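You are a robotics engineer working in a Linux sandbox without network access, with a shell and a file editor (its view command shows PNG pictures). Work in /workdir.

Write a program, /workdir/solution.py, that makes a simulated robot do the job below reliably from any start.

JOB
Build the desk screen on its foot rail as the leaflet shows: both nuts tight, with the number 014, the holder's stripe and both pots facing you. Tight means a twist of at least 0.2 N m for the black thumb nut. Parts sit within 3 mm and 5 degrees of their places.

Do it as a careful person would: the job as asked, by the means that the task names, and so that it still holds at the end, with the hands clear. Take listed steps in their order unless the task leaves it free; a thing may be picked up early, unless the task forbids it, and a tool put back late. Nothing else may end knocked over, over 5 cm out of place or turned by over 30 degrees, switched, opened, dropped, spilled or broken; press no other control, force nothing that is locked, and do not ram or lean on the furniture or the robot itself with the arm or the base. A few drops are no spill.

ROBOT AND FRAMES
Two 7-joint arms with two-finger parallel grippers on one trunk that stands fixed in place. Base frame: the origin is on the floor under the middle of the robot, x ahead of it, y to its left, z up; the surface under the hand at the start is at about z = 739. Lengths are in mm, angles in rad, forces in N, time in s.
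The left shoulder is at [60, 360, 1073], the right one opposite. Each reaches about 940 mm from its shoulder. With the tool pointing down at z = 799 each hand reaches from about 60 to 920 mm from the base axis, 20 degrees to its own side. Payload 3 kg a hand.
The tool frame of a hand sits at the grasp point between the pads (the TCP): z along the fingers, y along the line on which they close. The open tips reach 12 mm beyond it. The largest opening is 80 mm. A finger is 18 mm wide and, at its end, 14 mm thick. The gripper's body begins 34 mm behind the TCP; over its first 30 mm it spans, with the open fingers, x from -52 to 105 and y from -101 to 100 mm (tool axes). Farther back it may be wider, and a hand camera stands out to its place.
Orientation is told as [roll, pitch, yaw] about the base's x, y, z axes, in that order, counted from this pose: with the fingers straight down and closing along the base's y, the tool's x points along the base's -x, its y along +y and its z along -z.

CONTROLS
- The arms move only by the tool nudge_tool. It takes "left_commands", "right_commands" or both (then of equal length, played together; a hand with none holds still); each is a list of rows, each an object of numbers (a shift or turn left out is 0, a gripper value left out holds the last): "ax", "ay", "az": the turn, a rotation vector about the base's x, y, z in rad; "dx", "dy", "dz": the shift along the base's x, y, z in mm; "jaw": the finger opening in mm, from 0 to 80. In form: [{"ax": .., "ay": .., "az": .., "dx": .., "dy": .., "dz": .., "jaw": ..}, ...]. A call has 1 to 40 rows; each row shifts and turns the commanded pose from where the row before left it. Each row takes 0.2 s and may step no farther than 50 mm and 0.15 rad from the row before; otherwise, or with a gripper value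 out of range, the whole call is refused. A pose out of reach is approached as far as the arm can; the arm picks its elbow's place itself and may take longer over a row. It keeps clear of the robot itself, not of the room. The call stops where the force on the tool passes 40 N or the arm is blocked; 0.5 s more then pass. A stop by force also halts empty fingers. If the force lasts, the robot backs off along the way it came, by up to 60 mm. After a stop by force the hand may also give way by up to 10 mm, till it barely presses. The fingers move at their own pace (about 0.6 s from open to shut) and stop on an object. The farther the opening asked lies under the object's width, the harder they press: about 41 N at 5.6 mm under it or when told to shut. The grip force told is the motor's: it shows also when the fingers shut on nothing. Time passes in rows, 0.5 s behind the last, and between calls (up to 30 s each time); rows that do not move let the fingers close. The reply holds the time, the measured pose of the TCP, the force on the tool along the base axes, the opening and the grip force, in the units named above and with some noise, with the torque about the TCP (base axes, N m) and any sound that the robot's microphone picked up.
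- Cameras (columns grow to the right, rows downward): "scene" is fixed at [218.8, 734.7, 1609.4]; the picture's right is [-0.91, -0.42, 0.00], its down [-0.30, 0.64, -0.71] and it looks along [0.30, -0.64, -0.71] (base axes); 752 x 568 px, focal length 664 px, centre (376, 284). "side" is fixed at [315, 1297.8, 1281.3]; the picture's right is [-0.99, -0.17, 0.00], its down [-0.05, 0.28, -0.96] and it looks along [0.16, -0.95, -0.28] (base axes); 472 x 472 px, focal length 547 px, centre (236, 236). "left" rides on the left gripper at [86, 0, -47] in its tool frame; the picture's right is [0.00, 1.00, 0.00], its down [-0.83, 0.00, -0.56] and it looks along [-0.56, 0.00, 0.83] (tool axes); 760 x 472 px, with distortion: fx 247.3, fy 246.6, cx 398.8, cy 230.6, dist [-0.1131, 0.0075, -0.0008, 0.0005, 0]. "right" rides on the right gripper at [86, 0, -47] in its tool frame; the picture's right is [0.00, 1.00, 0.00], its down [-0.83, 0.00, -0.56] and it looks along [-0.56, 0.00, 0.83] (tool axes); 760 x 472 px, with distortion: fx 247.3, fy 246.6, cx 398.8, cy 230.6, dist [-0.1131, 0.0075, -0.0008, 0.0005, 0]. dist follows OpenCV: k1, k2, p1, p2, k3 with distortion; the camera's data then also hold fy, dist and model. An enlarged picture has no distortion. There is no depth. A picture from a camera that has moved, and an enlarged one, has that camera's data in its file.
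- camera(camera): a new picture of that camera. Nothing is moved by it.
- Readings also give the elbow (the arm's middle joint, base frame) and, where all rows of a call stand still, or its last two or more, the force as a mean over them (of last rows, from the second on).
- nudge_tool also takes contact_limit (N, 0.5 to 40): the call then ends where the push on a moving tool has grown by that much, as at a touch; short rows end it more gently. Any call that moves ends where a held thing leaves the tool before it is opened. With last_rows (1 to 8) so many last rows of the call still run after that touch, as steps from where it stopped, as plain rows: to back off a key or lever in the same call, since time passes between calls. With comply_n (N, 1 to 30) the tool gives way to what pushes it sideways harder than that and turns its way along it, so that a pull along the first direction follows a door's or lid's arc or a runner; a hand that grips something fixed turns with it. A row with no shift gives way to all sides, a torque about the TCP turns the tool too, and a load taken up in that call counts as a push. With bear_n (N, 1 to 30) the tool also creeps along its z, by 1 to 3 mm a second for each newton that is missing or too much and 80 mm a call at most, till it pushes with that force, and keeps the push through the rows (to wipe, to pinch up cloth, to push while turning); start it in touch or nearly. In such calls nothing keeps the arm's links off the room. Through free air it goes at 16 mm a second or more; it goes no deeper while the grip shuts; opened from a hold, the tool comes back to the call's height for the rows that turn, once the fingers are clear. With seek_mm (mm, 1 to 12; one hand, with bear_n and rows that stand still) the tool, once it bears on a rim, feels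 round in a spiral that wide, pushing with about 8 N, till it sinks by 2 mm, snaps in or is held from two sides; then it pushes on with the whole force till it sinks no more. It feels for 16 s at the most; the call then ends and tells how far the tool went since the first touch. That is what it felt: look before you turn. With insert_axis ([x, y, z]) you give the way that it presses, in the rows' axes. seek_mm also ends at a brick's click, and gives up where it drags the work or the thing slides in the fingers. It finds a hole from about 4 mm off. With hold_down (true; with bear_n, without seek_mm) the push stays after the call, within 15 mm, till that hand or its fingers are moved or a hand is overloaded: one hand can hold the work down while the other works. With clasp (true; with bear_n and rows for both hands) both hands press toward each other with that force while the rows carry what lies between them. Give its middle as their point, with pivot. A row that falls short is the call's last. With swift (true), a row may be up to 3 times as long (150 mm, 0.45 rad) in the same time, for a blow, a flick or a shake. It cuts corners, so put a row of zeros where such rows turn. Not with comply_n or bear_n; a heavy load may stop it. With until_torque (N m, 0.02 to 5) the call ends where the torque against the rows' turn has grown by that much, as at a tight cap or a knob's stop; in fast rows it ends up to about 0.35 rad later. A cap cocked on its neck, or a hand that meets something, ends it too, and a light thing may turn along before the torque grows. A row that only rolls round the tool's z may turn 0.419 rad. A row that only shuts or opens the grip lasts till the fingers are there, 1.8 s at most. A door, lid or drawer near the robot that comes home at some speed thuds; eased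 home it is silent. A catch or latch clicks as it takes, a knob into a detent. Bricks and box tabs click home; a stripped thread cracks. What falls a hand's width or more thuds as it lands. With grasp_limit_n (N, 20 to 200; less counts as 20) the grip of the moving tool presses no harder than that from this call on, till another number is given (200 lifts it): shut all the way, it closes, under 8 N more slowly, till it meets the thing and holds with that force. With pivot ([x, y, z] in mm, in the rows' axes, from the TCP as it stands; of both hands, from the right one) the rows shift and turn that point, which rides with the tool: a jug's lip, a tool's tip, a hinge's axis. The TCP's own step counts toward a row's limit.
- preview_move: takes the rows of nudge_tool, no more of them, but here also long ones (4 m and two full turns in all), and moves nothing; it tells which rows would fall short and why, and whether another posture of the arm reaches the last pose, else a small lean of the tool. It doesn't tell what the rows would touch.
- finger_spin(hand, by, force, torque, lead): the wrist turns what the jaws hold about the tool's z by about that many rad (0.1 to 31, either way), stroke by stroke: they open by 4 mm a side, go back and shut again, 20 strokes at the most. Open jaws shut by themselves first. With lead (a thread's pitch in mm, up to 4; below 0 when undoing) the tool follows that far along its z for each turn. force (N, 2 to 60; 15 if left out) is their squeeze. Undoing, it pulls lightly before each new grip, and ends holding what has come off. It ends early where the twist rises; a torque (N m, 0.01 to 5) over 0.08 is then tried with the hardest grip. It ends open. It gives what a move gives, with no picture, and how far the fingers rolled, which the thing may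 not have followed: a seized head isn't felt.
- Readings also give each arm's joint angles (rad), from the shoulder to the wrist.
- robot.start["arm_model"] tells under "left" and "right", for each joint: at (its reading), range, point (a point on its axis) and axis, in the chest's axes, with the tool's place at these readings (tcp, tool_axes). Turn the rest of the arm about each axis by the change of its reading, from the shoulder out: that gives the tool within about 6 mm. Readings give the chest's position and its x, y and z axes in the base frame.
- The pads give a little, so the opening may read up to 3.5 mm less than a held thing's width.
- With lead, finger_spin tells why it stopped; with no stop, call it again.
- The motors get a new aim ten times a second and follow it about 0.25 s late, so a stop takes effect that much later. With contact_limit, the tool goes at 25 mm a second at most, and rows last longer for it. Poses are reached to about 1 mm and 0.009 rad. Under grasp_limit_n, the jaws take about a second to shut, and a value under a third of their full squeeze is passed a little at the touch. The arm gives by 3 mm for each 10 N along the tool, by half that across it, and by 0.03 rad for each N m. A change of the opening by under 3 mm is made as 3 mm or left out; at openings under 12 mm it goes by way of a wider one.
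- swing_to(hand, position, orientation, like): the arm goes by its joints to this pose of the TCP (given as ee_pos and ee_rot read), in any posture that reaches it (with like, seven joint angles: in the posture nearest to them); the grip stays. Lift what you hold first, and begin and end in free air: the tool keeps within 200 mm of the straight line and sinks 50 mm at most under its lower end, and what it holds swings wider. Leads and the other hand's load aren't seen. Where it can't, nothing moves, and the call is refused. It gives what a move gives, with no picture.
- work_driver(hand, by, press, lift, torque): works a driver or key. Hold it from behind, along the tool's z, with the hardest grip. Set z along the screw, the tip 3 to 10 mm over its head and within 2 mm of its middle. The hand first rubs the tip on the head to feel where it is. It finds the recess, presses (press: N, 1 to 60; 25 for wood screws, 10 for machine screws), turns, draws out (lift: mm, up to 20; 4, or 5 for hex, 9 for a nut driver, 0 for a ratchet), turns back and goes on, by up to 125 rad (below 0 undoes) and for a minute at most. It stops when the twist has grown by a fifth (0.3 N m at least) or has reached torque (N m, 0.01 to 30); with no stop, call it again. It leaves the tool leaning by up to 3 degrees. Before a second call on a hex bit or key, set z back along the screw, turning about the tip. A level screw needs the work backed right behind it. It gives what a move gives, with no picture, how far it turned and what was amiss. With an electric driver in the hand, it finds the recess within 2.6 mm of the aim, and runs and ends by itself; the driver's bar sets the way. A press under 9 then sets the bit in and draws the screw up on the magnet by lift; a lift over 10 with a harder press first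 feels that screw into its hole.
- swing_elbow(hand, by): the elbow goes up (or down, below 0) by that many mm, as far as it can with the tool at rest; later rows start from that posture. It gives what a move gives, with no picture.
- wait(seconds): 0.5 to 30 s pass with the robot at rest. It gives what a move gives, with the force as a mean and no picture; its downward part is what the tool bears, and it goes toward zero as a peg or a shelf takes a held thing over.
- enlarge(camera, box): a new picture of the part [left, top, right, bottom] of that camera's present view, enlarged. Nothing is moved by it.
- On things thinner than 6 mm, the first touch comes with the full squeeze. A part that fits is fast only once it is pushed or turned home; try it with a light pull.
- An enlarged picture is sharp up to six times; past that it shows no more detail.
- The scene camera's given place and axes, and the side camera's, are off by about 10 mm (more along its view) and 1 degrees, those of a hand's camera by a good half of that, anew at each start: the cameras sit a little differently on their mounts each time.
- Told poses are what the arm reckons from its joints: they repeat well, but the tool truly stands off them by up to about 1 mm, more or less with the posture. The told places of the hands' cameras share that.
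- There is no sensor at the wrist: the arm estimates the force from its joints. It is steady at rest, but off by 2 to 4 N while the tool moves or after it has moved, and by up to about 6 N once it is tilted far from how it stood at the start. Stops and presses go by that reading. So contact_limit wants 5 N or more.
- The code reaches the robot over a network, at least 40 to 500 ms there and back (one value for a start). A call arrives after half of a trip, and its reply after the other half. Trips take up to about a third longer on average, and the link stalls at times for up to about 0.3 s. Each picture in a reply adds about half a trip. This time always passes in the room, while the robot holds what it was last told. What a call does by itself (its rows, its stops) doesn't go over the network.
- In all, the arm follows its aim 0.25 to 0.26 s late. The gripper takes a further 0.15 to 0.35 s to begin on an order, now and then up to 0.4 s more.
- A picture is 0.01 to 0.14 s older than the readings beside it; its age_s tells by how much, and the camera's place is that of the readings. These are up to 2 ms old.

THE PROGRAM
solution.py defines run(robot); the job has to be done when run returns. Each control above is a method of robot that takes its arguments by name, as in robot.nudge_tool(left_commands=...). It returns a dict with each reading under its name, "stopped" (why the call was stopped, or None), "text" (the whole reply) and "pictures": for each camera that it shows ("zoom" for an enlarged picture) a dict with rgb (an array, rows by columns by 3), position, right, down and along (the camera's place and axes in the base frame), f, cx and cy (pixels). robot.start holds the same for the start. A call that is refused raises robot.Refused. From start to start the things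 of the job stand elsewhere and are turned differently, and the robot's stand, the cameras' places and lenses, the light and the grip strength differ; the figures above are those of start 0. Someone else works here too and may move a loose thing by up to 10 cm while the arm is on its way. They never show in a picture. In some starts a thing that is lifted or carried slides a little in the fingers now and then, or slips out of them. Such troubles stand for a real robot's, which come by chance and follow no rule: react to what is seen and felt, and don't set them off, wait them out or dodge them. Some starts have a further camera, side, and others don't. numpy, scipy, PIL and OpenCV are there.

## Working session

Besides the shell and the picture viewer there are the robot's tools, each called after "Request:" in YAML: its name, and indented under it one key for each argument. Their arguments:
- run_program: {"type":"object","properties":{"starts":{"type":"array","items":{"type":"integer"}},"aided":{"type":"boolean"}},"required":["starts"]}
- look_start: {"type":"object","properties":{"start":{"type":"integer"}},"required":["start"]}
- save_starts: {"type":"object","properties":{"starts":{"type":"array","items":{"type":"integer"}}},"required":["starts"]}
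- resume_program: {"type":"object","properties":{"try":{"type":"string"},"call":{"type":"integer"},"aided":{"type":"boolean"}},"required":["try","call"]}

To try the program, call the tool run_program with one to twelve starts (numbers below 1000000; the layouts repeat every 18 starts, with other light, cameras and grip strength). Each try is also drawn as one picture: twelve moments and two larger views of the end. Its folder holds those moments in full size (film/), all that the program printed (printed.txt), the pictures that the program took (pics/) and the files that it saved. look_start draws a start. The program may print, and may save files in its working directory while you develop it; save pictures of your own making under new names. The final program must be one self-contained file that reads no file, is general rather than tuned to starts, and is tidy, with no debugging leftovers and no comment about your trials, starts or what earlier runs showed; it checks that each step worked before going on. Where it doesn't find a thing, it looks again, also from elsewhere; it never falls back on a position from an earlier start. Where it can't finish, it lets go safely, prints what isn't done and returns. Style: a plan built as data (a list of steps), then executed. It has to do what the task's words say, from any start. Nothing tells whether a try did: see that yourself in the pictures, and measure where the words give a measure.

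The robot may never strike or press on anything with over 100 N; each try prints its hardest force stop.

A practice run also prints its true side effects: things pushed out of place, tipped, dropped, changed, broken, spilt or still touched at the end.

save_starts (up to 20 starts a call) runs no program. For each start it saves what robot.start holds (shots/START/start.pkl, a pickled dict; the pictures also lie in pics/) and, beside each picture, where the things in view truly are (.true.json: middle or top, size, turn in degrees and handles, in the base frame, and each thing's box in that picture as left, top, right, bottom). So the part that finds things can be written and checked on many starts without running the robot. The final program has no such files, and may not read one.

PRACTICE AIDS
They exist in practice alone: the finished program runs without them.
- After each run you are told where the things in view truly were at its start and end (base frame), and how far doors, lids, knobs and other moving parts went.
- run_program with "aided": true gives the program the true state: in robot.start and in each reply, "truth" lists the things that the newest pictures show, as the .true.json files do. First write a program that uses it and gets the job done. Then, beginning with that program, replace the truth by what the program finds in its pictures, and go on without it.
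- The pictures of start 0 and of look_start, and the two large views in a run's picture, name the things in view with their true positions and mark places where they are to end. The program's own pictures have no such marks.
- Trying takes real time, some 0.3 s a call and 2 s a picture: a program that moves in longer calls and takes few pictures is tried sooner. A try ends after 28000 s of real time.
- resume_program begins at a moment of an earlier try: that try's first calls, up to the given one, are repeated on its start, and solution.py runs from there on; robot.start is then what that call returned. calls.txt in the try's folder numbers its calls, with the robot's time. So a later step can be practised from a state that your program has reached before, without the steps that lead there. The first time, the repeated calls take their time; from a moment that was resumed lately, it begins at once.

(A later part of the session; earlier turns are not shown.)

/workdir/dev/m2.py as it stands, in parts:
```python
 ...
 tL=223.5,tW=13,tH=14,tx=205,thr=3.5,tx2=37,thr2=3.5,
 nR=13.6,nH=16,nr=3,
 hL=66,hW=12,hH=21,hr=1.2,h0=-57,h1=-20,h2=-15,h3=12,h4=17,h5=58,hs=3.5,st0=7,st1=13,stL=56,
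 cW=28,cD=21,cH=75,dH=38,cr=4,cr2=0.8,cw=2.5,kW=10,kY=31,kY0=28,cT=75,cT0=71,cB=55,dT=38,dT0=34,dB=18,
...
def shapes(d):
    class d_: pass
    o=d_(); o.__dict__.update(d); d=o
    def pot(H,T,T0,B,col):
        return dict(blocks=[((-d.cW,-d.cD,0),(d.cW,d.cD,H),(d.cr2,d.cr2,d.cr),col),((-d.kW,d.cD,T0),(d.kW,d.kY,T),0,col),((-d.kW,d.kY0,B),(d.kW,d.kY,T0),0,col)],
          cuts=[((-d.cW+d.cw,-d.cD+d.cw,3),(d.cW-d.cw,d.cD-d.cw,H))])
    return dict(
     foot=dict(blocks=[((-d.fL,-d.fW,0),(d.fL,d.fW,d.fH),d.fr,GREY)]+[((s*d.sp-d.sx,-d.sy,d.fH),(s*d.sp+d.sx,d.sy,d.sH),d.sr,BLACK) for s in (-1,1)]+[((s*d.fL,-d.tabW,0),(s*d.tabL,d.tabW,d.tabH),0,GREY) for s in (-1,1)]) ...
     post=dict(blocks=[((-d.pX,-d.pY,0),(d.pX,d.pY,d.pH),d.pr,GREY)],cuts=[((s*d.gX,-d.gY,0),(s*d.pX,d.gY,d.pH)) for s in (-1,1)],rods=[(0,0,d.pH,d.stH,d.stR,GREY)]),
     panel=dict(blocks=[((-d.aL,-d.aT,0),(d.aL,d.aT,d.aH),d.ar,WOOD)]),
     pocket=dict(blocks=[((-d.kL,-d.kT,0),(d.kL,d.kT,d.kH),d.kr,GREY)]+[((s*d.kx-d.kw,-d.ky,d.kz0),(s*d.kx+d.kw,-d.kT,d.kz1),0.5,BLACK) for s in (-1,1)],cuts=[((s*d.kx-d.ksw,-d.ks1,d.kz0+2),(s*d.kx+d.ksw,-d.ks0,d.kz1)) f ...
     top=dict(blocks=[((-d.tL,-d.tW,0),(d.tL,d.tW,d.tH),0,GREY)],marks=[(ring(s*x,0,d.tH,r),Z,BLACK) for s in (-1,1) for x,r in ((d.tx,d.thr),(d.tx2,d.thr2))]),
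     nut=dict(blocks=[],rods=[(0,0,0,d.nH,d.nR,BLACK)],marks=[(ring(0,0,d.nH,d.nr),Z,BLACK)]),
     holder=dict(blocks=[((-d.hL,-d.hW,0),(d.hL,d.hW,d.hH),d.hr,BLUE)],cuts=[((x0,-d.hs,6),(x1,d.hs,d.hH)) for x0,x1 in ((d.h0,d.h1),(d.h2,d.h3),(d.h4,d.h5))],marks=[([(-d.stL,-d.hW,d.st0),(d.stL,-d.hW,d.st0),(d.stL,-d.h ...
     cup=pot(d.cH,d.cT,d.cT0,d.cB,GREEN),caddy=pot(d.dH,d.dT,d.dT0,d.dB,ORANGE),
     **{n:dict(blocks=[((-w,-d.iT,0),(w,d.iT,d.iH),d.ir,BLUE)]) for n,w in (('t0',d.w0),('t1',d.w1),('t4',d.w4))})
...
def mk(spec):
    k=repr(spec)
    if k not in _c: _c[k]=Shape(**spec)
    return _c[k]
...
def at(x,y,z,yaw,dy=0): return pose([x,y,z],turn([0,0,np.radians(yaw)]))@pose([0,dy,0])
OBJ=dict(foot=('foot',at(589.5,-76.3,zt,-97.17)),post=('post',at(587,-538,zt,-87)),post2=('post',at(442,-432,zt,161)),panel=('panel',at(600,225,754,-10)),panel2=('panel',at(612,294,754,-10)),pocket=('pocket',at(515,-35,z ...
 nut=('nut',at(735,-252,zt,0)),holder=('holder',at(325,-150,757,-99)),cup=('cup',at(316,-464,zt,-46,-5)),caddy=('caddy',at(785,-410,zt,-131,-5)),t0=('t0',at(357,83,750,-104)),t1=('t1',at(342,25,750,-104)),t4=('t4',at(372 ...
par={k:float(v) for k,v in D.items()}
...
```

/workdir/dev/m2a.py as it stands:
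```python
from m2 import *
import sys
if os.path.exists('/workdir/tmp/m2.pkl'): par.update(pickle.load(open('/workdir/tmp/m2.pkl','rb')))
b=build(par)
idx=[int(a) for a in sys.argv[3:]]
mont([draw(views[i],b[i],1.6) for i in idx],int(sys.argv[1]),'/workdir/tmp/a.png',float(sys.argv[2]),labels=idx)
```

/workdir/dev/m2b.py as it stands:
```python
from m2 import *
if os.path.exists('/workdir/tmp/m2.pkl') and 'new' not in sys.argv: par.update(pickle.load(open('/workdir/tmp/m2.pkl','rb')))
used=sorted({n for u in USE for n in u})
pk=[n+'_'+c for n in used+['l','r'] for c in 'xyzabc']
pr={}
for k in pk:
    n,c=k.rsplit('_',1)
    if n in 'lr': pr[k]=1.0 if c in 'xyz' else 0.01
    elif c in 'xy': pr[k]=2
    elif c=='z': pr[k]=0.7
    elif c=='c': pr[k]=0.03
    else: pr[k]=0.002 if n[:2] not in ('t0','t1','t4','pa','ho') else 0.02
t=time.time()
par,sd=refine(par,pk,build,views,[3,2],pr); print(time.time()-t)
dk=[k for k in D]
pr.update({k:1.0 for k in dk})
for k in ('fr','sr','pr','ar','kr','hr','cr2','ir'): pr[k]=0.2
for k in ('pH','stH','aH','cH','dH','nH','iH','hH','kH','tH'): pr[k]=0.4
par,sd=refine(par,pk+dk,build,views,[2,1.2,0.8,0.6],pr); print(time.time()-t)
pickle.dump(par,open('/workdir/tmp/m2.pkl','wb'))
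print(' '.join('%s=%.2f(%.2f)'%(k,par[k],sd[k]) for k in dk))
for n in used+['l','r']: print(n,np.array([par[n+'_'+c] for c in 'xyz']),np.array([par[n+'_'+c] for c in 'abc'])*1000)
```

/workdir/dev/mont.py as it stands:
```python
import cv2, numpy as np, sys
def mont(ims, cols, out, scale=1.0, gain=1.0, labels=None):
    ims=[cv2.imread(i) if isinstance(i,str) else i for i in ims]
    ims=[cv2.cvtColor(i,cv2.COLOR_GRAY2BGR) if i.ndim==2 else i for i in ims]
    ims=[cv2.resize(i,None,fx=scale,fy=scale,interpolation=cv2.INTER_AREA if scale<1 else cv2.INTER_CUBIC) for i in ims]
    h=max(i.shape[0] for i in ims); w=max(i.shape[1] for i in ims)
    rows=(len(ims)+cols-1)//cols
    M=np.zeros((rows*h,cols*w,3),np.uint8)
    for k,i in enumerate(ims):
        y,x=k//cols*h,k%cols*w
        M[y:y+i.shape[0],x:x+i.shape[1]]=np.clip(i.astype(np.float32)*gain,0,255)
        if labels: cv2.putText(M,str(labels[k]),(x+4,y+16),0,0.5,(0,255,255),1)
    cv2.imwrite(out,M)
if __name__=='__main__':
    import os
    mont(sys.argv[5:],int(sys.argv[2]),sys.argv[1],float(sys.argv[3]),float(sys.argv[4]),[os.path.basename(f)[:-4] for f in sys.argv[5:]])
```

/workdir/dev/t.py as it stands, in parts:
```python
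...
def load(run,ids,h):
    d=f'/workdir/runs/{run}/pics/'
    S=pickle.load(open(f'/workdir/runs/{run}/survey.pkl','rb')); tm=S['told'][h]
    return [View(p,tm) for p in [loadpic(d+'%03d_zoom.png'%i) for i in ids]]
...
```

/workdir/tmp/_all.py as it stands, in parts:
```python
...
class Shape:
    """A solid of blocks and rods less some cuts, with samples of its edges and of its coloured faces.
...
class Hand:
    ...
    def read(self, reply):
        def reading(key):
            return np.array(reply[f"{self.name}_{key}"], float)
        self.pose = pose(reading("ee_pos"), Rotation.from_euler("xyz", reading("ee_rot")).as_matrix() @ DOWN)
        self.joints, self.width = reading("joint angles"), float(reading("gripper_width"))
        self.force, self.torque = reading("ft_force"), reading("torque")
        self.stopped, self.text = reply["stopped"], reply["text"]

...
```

Request:
resume_program:
  try: "020_start4"
  call: 200

```text
start 4: the program crashed; ended at 634 s after 73 calls; force stops 0; side effects: none; picture: runs/021_start4/film.png
truly, at the start (base frame, mm): grooved post middle [442.0, -432.0, 870.0], turned 161.0 degrees; grooved post middle [587.0, -538.0, 870.0], turned -87.0 degrees; cloth panel middle [612.0, 294.0, 802.0], turned -10.0 degrees; cloth panel middle [600.0, 225.0, 802.0], turned -10.0 degrees; pocket rail middle [515.0, -35.0, 761.0], turned -107.0 degrees; green pen cup middle [316.0, -464.0, 783.0], turned -46.0 degrees; orange clip caddy middle [785.0, -410.0, 765.0], turned -131.0 degrees; top rail middle [397.0, -99.0, 753.0], turned -97.0 degrees; blue number holder middle [325.0, -150.0, 764.0], turned -99.0 degrees; figure zero tile middle [357.0, 83.0, 776.0], turned -104.0 degrees; figure one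 tile middle [342.0, 25.0, 776.0], turned -104.0 degrees; figure four tile middle [372.0, 147.0, 776.0], turned -104.0 degrees; black thumb nut middle [678.0, -340.0, 754.0], turned -63.0 degrees; black thumb nut middle [735.0, -252.0, 754.0], turned -68.0 degrees; post board middle [591.0, -439.0, 761.0], turned -97.0 degrees; tile stand middle [357.0, 83.0, 753.0], turned -104.0 degrees
truly, at the end (base frame, mm): grooved post middle [615.0, 128.0, 886.0], turned -97.0 degrees; grooved post middle [565.0, -280.0, 886.0], turned -100.0 degrees; cloth panel middle [590.0, -76.0, 935.0], turned -97.0 degrees; cloth panel middle [590.0, -76.0, 810.0], turned -97.0 degrees; pocket rail middle [585.0, -74.0, 872.0], turned -97.0 degrees; green pen cup middle [316.0, -464.0, 783.0], turned -46.0 degrees; orange clip caddy middle [785.0, -410.0, 765.0], turned -131.0 degrees; top rail middle [590.0, -77.0, 990.0], turned -97.0 degrees; blue number holder middle [590.0, -77.0, 1000.0], turned -97.0 degrees; figure zero tile middle [594.0, -37.0, 1027.0], turned -97.0 degrees; figure one tile middle [590.0, -76.0, 1027.0], turned -97.0 degrees; figure four tile middle [585.0, -117.0, 1027.0], turned -97.0 degrees; black thumb nut middle [565.0, -280.0, 1005.0], turned -15.0 degrees; black thumb nut middle [735.0, -252.0, 754.0], turned -68.0 degrees; post board middle [591.0, -439.0, 761.0], turned -97.0 degrees; holder rest middle [325.0, -150.0, 754.0], turned -99.0 degrees
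.23]
 down right stop None F [-0.9 -2.1  4.1] M [0.14 0.13 0.1 ] w 6.0 p [ 590.2  -75.8 1054.2]
 off [ 0.47  0.17  9.51 -0.52  1.2   1.22]
 home right stop stopped in row 2 F [-0.7 -0.8 -1.8] M [0.18 0.   0.07] w 6.0 p [ 590.7  -76.1 1053.3]
 off [ 0.71  0.65  8.61 -1.52  1.19  1.23]
  fit tile 0 sup 0.98 146 [-0.26 -2.74  0.22 -1.47 -0.42 12.26] sd [0.35 0.05 0.44 2.25 2.93 3.44]
grip tile 0 right stop None F [ 0.5  0.2 -0.8] M [ 0.1  -0.02 -0.06] w 5.5 p [353.6  84.6 793. ]
  fit tile 0 sup 0.87 106 [-0.7  -0.09 -0.54  5.98 -4.74 -2.76] sd [ 0.66  0.07  0.38  2.64 13.65  3.58]
 hover [-0.76  0.01 19.29  0.48  1.23 -2.77]
 down right stop None F [-0.7  0.3 -2.3] M [0.19 0.11 0.1 ] w 6.0 p [ 595.   -35.9 1051.9]
 off [-0.79  0.27  7.69  0.48  1.23 -2.77]
 home right stop None F [ 0.3 -0.9  4.3] M [0.13 0.19 0.06] w 6.0 p [ 595.1  -35.9 1044.3]
 off [-0.8   0.39  0.09  1.48  1.23 -2.77]
  fit tile 4 sup 0.39 154 [-1.18  2.13  0.02  5.24 -0.14 11.89] sd [0.44 0.08 0.49 2.99 2.96 4.  ]
grip tile 4 right stop None F [0.2 1.  0.4] M [0.1  0.05 0.06] w 6.0 p [373.4 148.9 793.3]
  fit tile 4 sup 0.95 122 [ 0.72 -0.05 -0.25  5.05 -6.25 -0.05] sd [ 0.48  0.07  0.36  2.43 12.58  3.24]
 hover [ 0.9  -0.82 19.33  3.49 -4.5   4.29]
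 down right stop None F [ 0.2 -0.7 -1.1] M [ 0.31 -0.08 -0.05] w 6.0 p [ 584.1 -114.6 1052.3]
 off [ 1.03 -1.15  7.63  3.49 -4.5   3.29]
 home right stop None F [-0.5 -0.1  2.7] M [ 0.17 -0.08  0.04] w 6.0 p [ 584.9 -114.4 1044.5]
 off [ 0.66 -0.32 -0.18  5.48 -2.49  4.29]
[[-0.48 -0.97 -0.35  3.04  0.2   0.97 -1.56]] [-1.]
[-0.98 -0.93  0.23  3.03  0.7   1.16 -1.95]
TRAVEL None (np.float64(51.18384560786376), np.float64(0.0041300682584212165)) [-1.88 -1.66  1.28  3.04  1.57  2.05 -2.46]
Traceback (most recent call last):
  File "solution.py", line 784, in run
    g=pick(P,h,part,g,80,lift=60,z=900); goal=base@pose((POCKET_X,-40,PANEL_TOP+POCKET_TOP+4-75))
  File "solution.py", line 720, in pick
    travel(h,part.pose@g@pose((0,0,-back)),z,opening)
    ~~~~~~^^^^^^^^^^^^^^^^^^^^^^^^^^^^^^^^^^^^^^^^^^^
  File "solution.py", line 718, in travel
    if not ok or d[0]>4 or d[1]>0.015: print('TRAVEL',h.stopped,d,h.joints); assert ok
                                                                                    ^^
AssertionError
```

```bash
cd /workdir; cut -c1-200 runs/021_start4/printed.txt | head -16;  python3 dev/mont.py tmp/a.png 3 0.6 1 runs/021_start4/o0[3-8]*.jpg
```

```text
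  fit holder sup 0.84 491 [-0.44 -0.18  0.04  3.73 -0.91  7.73] sd [0.15 0.05 0.23 4.18 2.6  1.1 ]
grip holder right stop None F [-0.8  0.2 -2.2] M [ 0.22 -0.03 -0.04] w 23.5 p [ 324.5 -149.   776.3]
  fit holder sup 0.81 473 [-0.21 -0.14  0.12 -0.89 -1.08 -0.72] sd [0.15 0.05 0.15 4.26 2.87 1.13]
  fit top rail sup 0.46 89 [ 0.69  0.37 -0.04  0.01 -1.41  1.02] sd [0.82 0.19 0.28 2.98 2.27 1.8 ]
 hover [ 0.37 -0.47 10.15  1.51  5.64 -3.3 ]
 down right stop None F [ 1.3  0.7 -1.4] M [0.13 0.23 0.  ] w 23.5 p [ 590.2  -76.8 1015.2]
 off [ 0.46 -0.16 -1.65  1.51  3.64 -3.29]
  fit holder sup 0.67 477 [ 0.38 -0.41 -1.96  3.51  1.76  3.32] sd [0.24 0.05 0.35 4.07 4.42 1.08]
  fit tile 1 sup 0.97 130 [ 0.09 -0.26  0.12 -0.21 -0.47  5.98] sd [0.37 0.05 0.45 2.37 2.92 4.81]
grip tile 1 right stop None F [ 1.1  0.1 -1.1] M [-0.11  0.16  0.04] w 6.0 p [341.   24.9 793.4]
  fit tile 1 sup 0.95 99 [-0.18 -0.51  0.64 -3.1  -4.06 -0.87] sd [ 0.54  0.07  0.37  2.78 14.53  4.12]
 hover [ 0.26 -0.67 18.92 -1.52  1.19  1.23]
 down right stop None F [-0.9 -2.1  4.1] M [0.14 0.13 0.1 ] w 6.0 p [ 590.2  -75.8 1054.2]
 off [ 0.47  0.17  9.51 -0.52  1.2   1.22]
 home right stop stopped in row 2 F [-0.7 -0.8 -1.8] M [0.18 0.   0.07] w 6.0 p [ 590.7  -76.1 1053.3]
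 off [ 0.71  0.65  8.61 -1.52  1.19  1.23]
```

View /workdir/tmp/a.png

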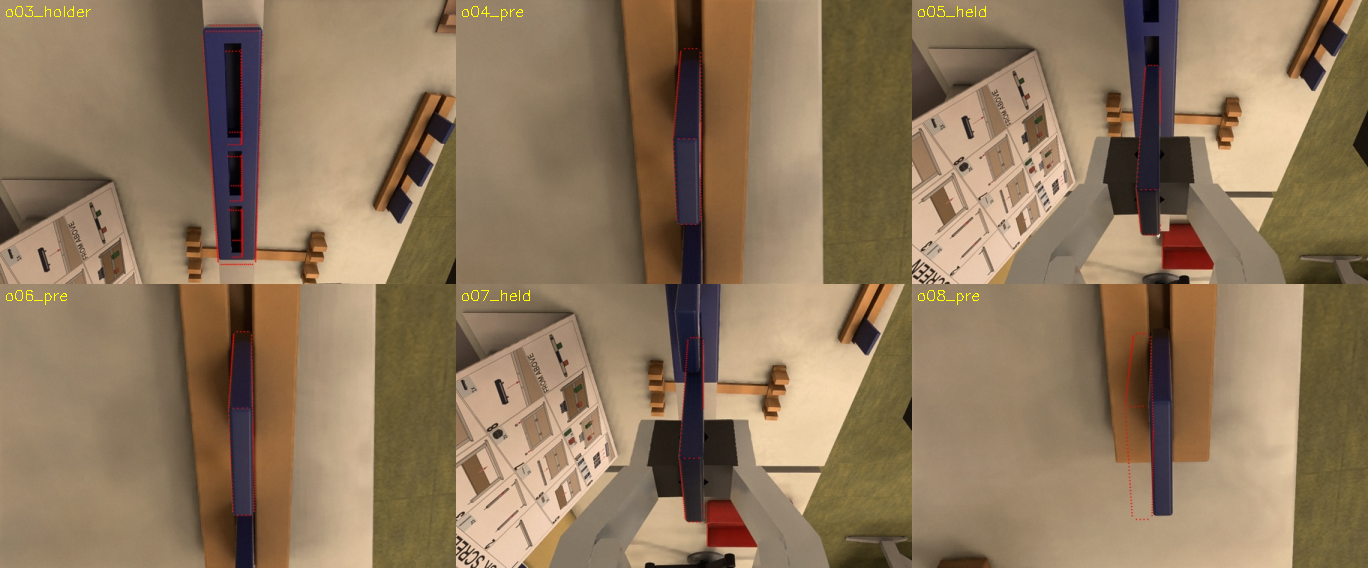

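```bash
cd /workdir/dev
python3 - <<'E'
s=open('m2.py').read()
s=s.replace("holder=('holder',at(325,-150,757,-99))","holder=('holder',at(325,-150,762,-99))").replace("hH=21,","hH=16,").replace("st0=7,st1=13","st0=4,st1=10").replace("((x0,-d.hs,6),","((x0,-d.hs,4),")
s=s.replace("rods=[(0,0,0,d.nH,d.nR,BLACK)]","rods=[(0,0,d.nz,d.nH,d.nR,BLACK)]").replace("nR=13.6,","nR=13.6,nz=4,")
s=s.replace("Shape(**spec)","Shape(1.0,**{k:([(np.array(m[0]),)+m[1:] for m in v] if k=='marks' else v) for k,v in spec.items()})")
open('m2.py','w').write(s)
import pickle
p=pickle.load(open('/workdir/tmp/m2.pkl','rb')); p.update(hH=16.,st0=1.,st1=9.5,nz=4.); pickle.dump(p,open('/workdir/tmp/m2.pkl','wb'))
E
python3 m2a.py 2 1 14 15 16 6
```

```text
(no output)
```

View /workdir/tmp/a.png

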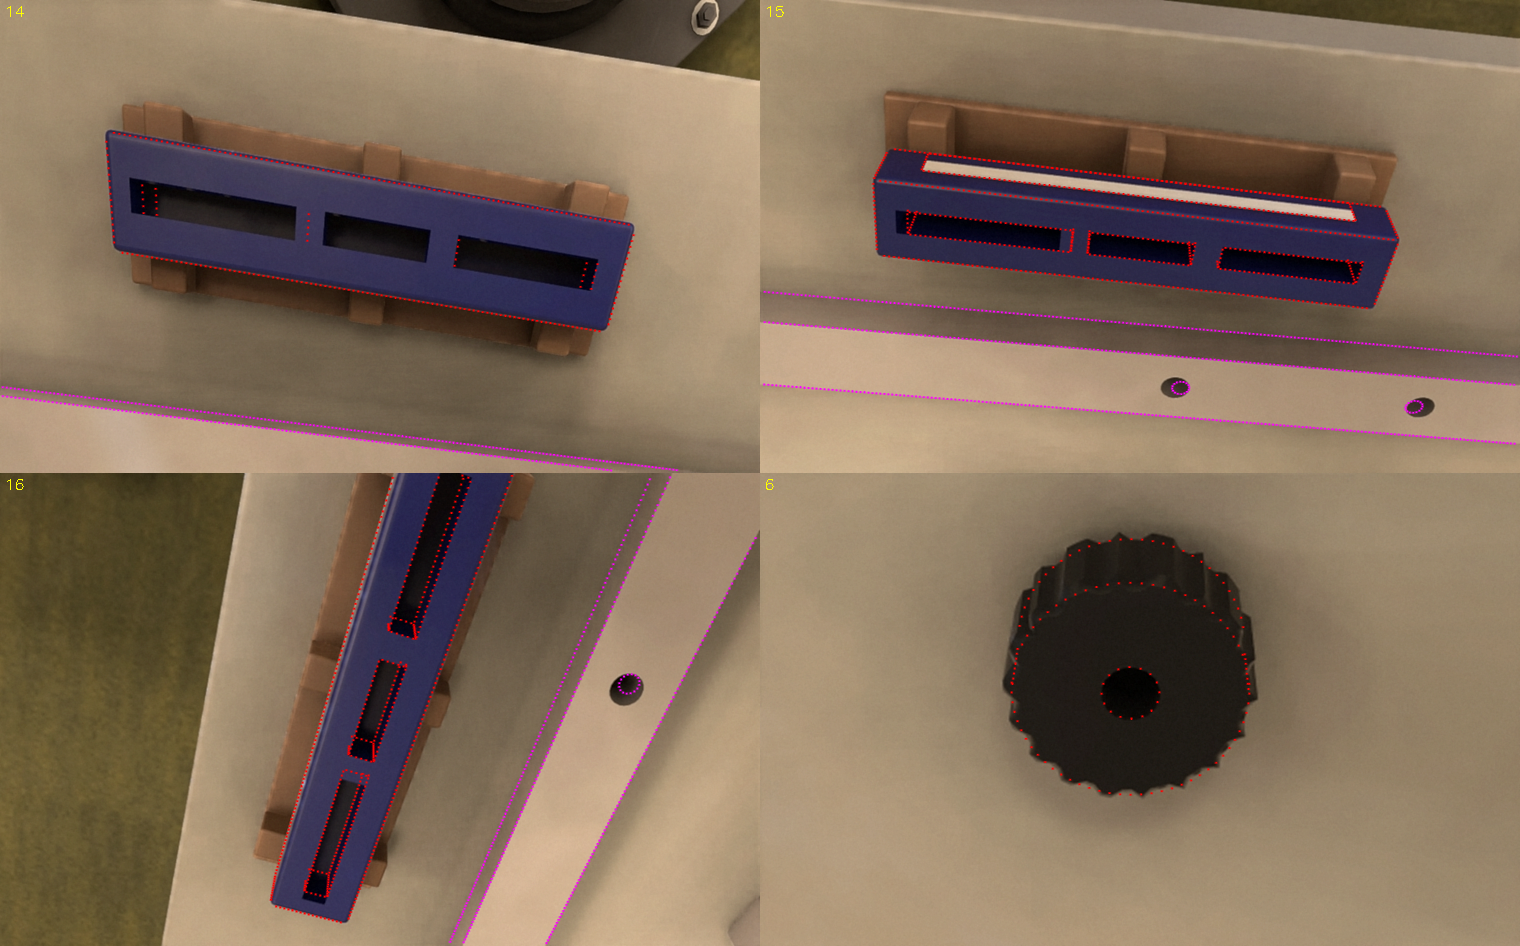

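```bash
cd /workdir/dev; sed -i 's/((f1 > 0.1) \& (f2 > 0.1) \& ~round_rod)/((f1 > 0) \& (f2 > 0) \& ~round_rod)/' src/20_shape.py
python3 - <<'E'
import pickle
p=pickle.load(open('/workdir/tmp/m2.pkl','rb')); p.update(hH=16.,st0=4.5,st1=10,nz=4.,h4=19.6,h5=60.4,tx2=39.7,thr2=4.2,holder_a=0.); pickle.dump(p,open('/workdir/tmp/m2.pkl','wb'))
E
python3 m2b.py | tr ' ' '\n' | grep -E "^(h|st|tx|thr|n[RHrz]|fH|sH|tH|kz|cT|cB|dT|dB)" | tr '\n' ' '; python3 m2a.py 2 1 15 16 9 20 >/dev/null
```

```text
fH=15.17(0.24) sH=56.26(0.21) stR=2.79(0.04) stH=247.89(0.28) kz0=0.54(0.22) kz1=21.87(0.17) tH=13.90(0.07) tx=205.42(0.07) thr=3.92(0.05) tx2=39.95(0.12) thr2=4.34(0.09) nR=13.48(0.04) nz=2.12(0.43) nH=16.31(0.34) nr=3.32(0.07) hL=65.77(0.07) hW=11.91(0.03) hH=15.68(0.15) hr=1.33(0.13) h0=-58.41(0.14) h1=-21.76(0.13) h2=-14.52(0.12) h3=12.29(0.12) h4=19.64(0.13) h5=60.42(0.12) hs=3.48(0.02) st0=4.18(0.17) st1=9.67(0.18) stL=55.29(0.21) cT=74.18(0.25) cT0=70.89(0.42) cB=55.42(0.66) dT=36.87(0.19) dT0=33.73(0.85) dB=17.96(0.94) holder 
```

View /workdir/tmp/a.png

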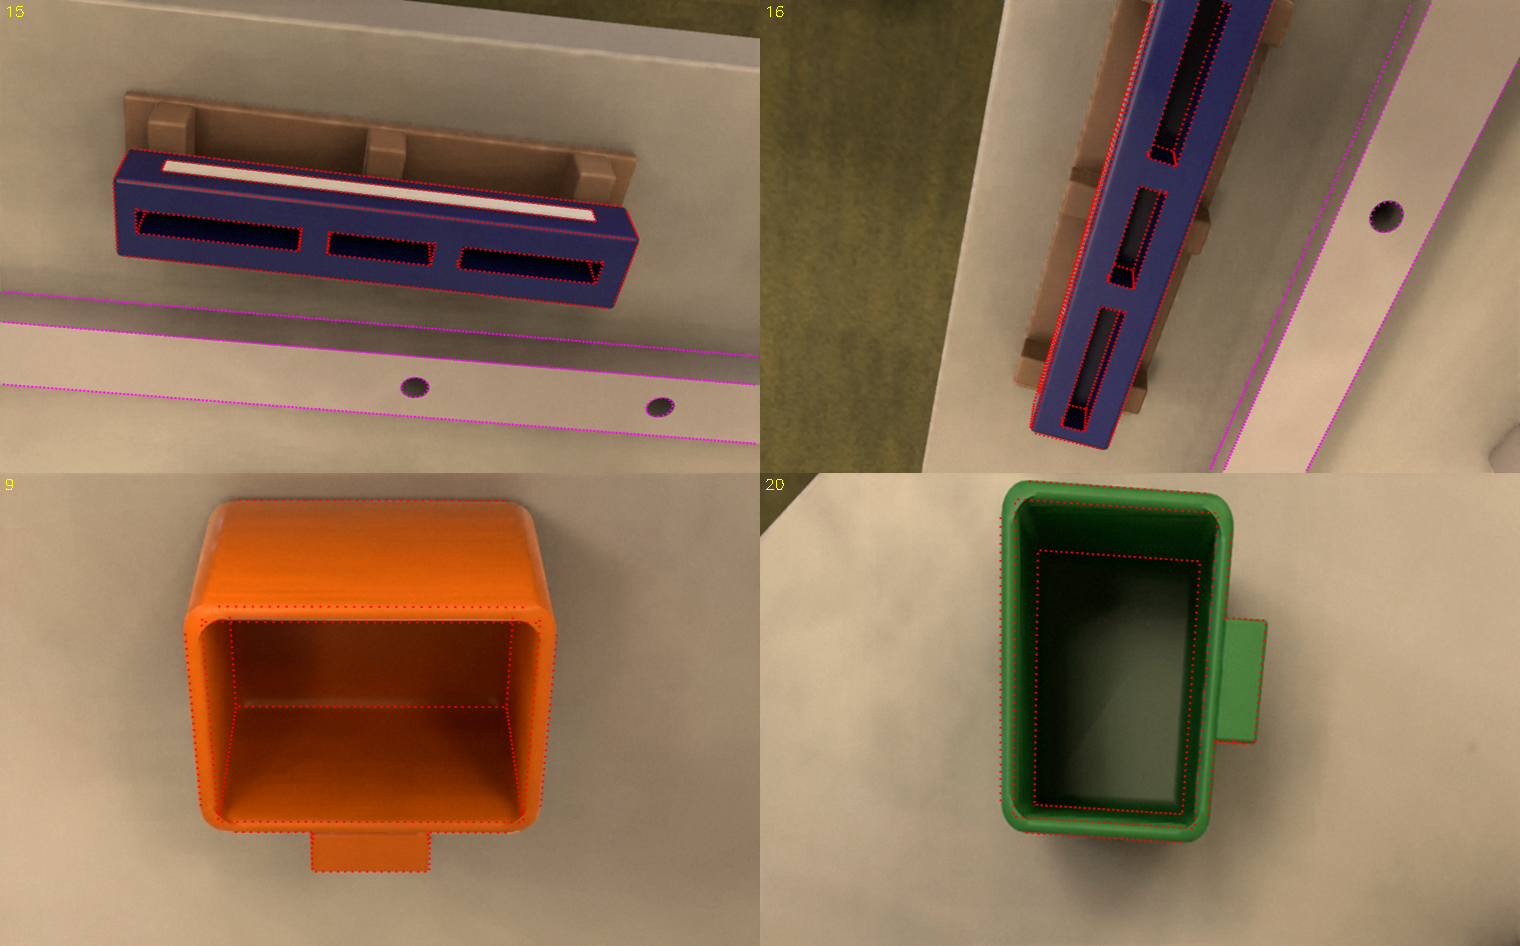

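```bash
cd /workdir; ls dev dev/src runs; wc -l dev/src/*; cat dev/build.sh
```

```text
dev:
base0.py
build.sh
lib.py
m1.py
m2.py
m2a.py
m2b.py
meas.py
mont.py
src
survey_collect.py
t.py
x1.py
x2.py
x3.py
x4.py
x5.py
x6.py
x_common.py
x_survey.py

dev/src:
00_head.py
10_geometry.py
20_shape.py
25_parts.py
30_fit.py
40_arm.py

runs:
002_start6
004_start6
005_start4
006_start4
007_start0
007_start1
007_start2
007_start3
008_start4
009_start2
009_start4
010_start0
010_start1
010_start2
010_start3
010_start5
010_start6
010_start7
010_start8
010_start9
011_start4
012_start4
013_start4
014_start4
015_start4
016_start4
017_start4
018_start4
019_start4
020_start4
021_start4
    8 dev/src/00_head.py
  135 dev/src/10_geometry.py
  125 dev/src/20_shape.py
   68 dev/src/25_parts.py
  115 dev/src/30_fit.py
  210 dev/src/40_arm.py
  661 total
#!/bin/bash
# build.sh [extra files appended]
cd /workdir/dev; python3 - "$@" <<'P'
import glob,sys
parts=[open(f).read().strip('\n') for f in sorted(glob.glob('src/*.py'))+sys.argv[1:]]
open('/workdir/solution.py','w').write('\n\n\n'.join(parts)+'\n')
P
python3 -c "import ast;ast.parse(open('/workdir/solution.py').read())"; wc -l /workdir/solution.py
```

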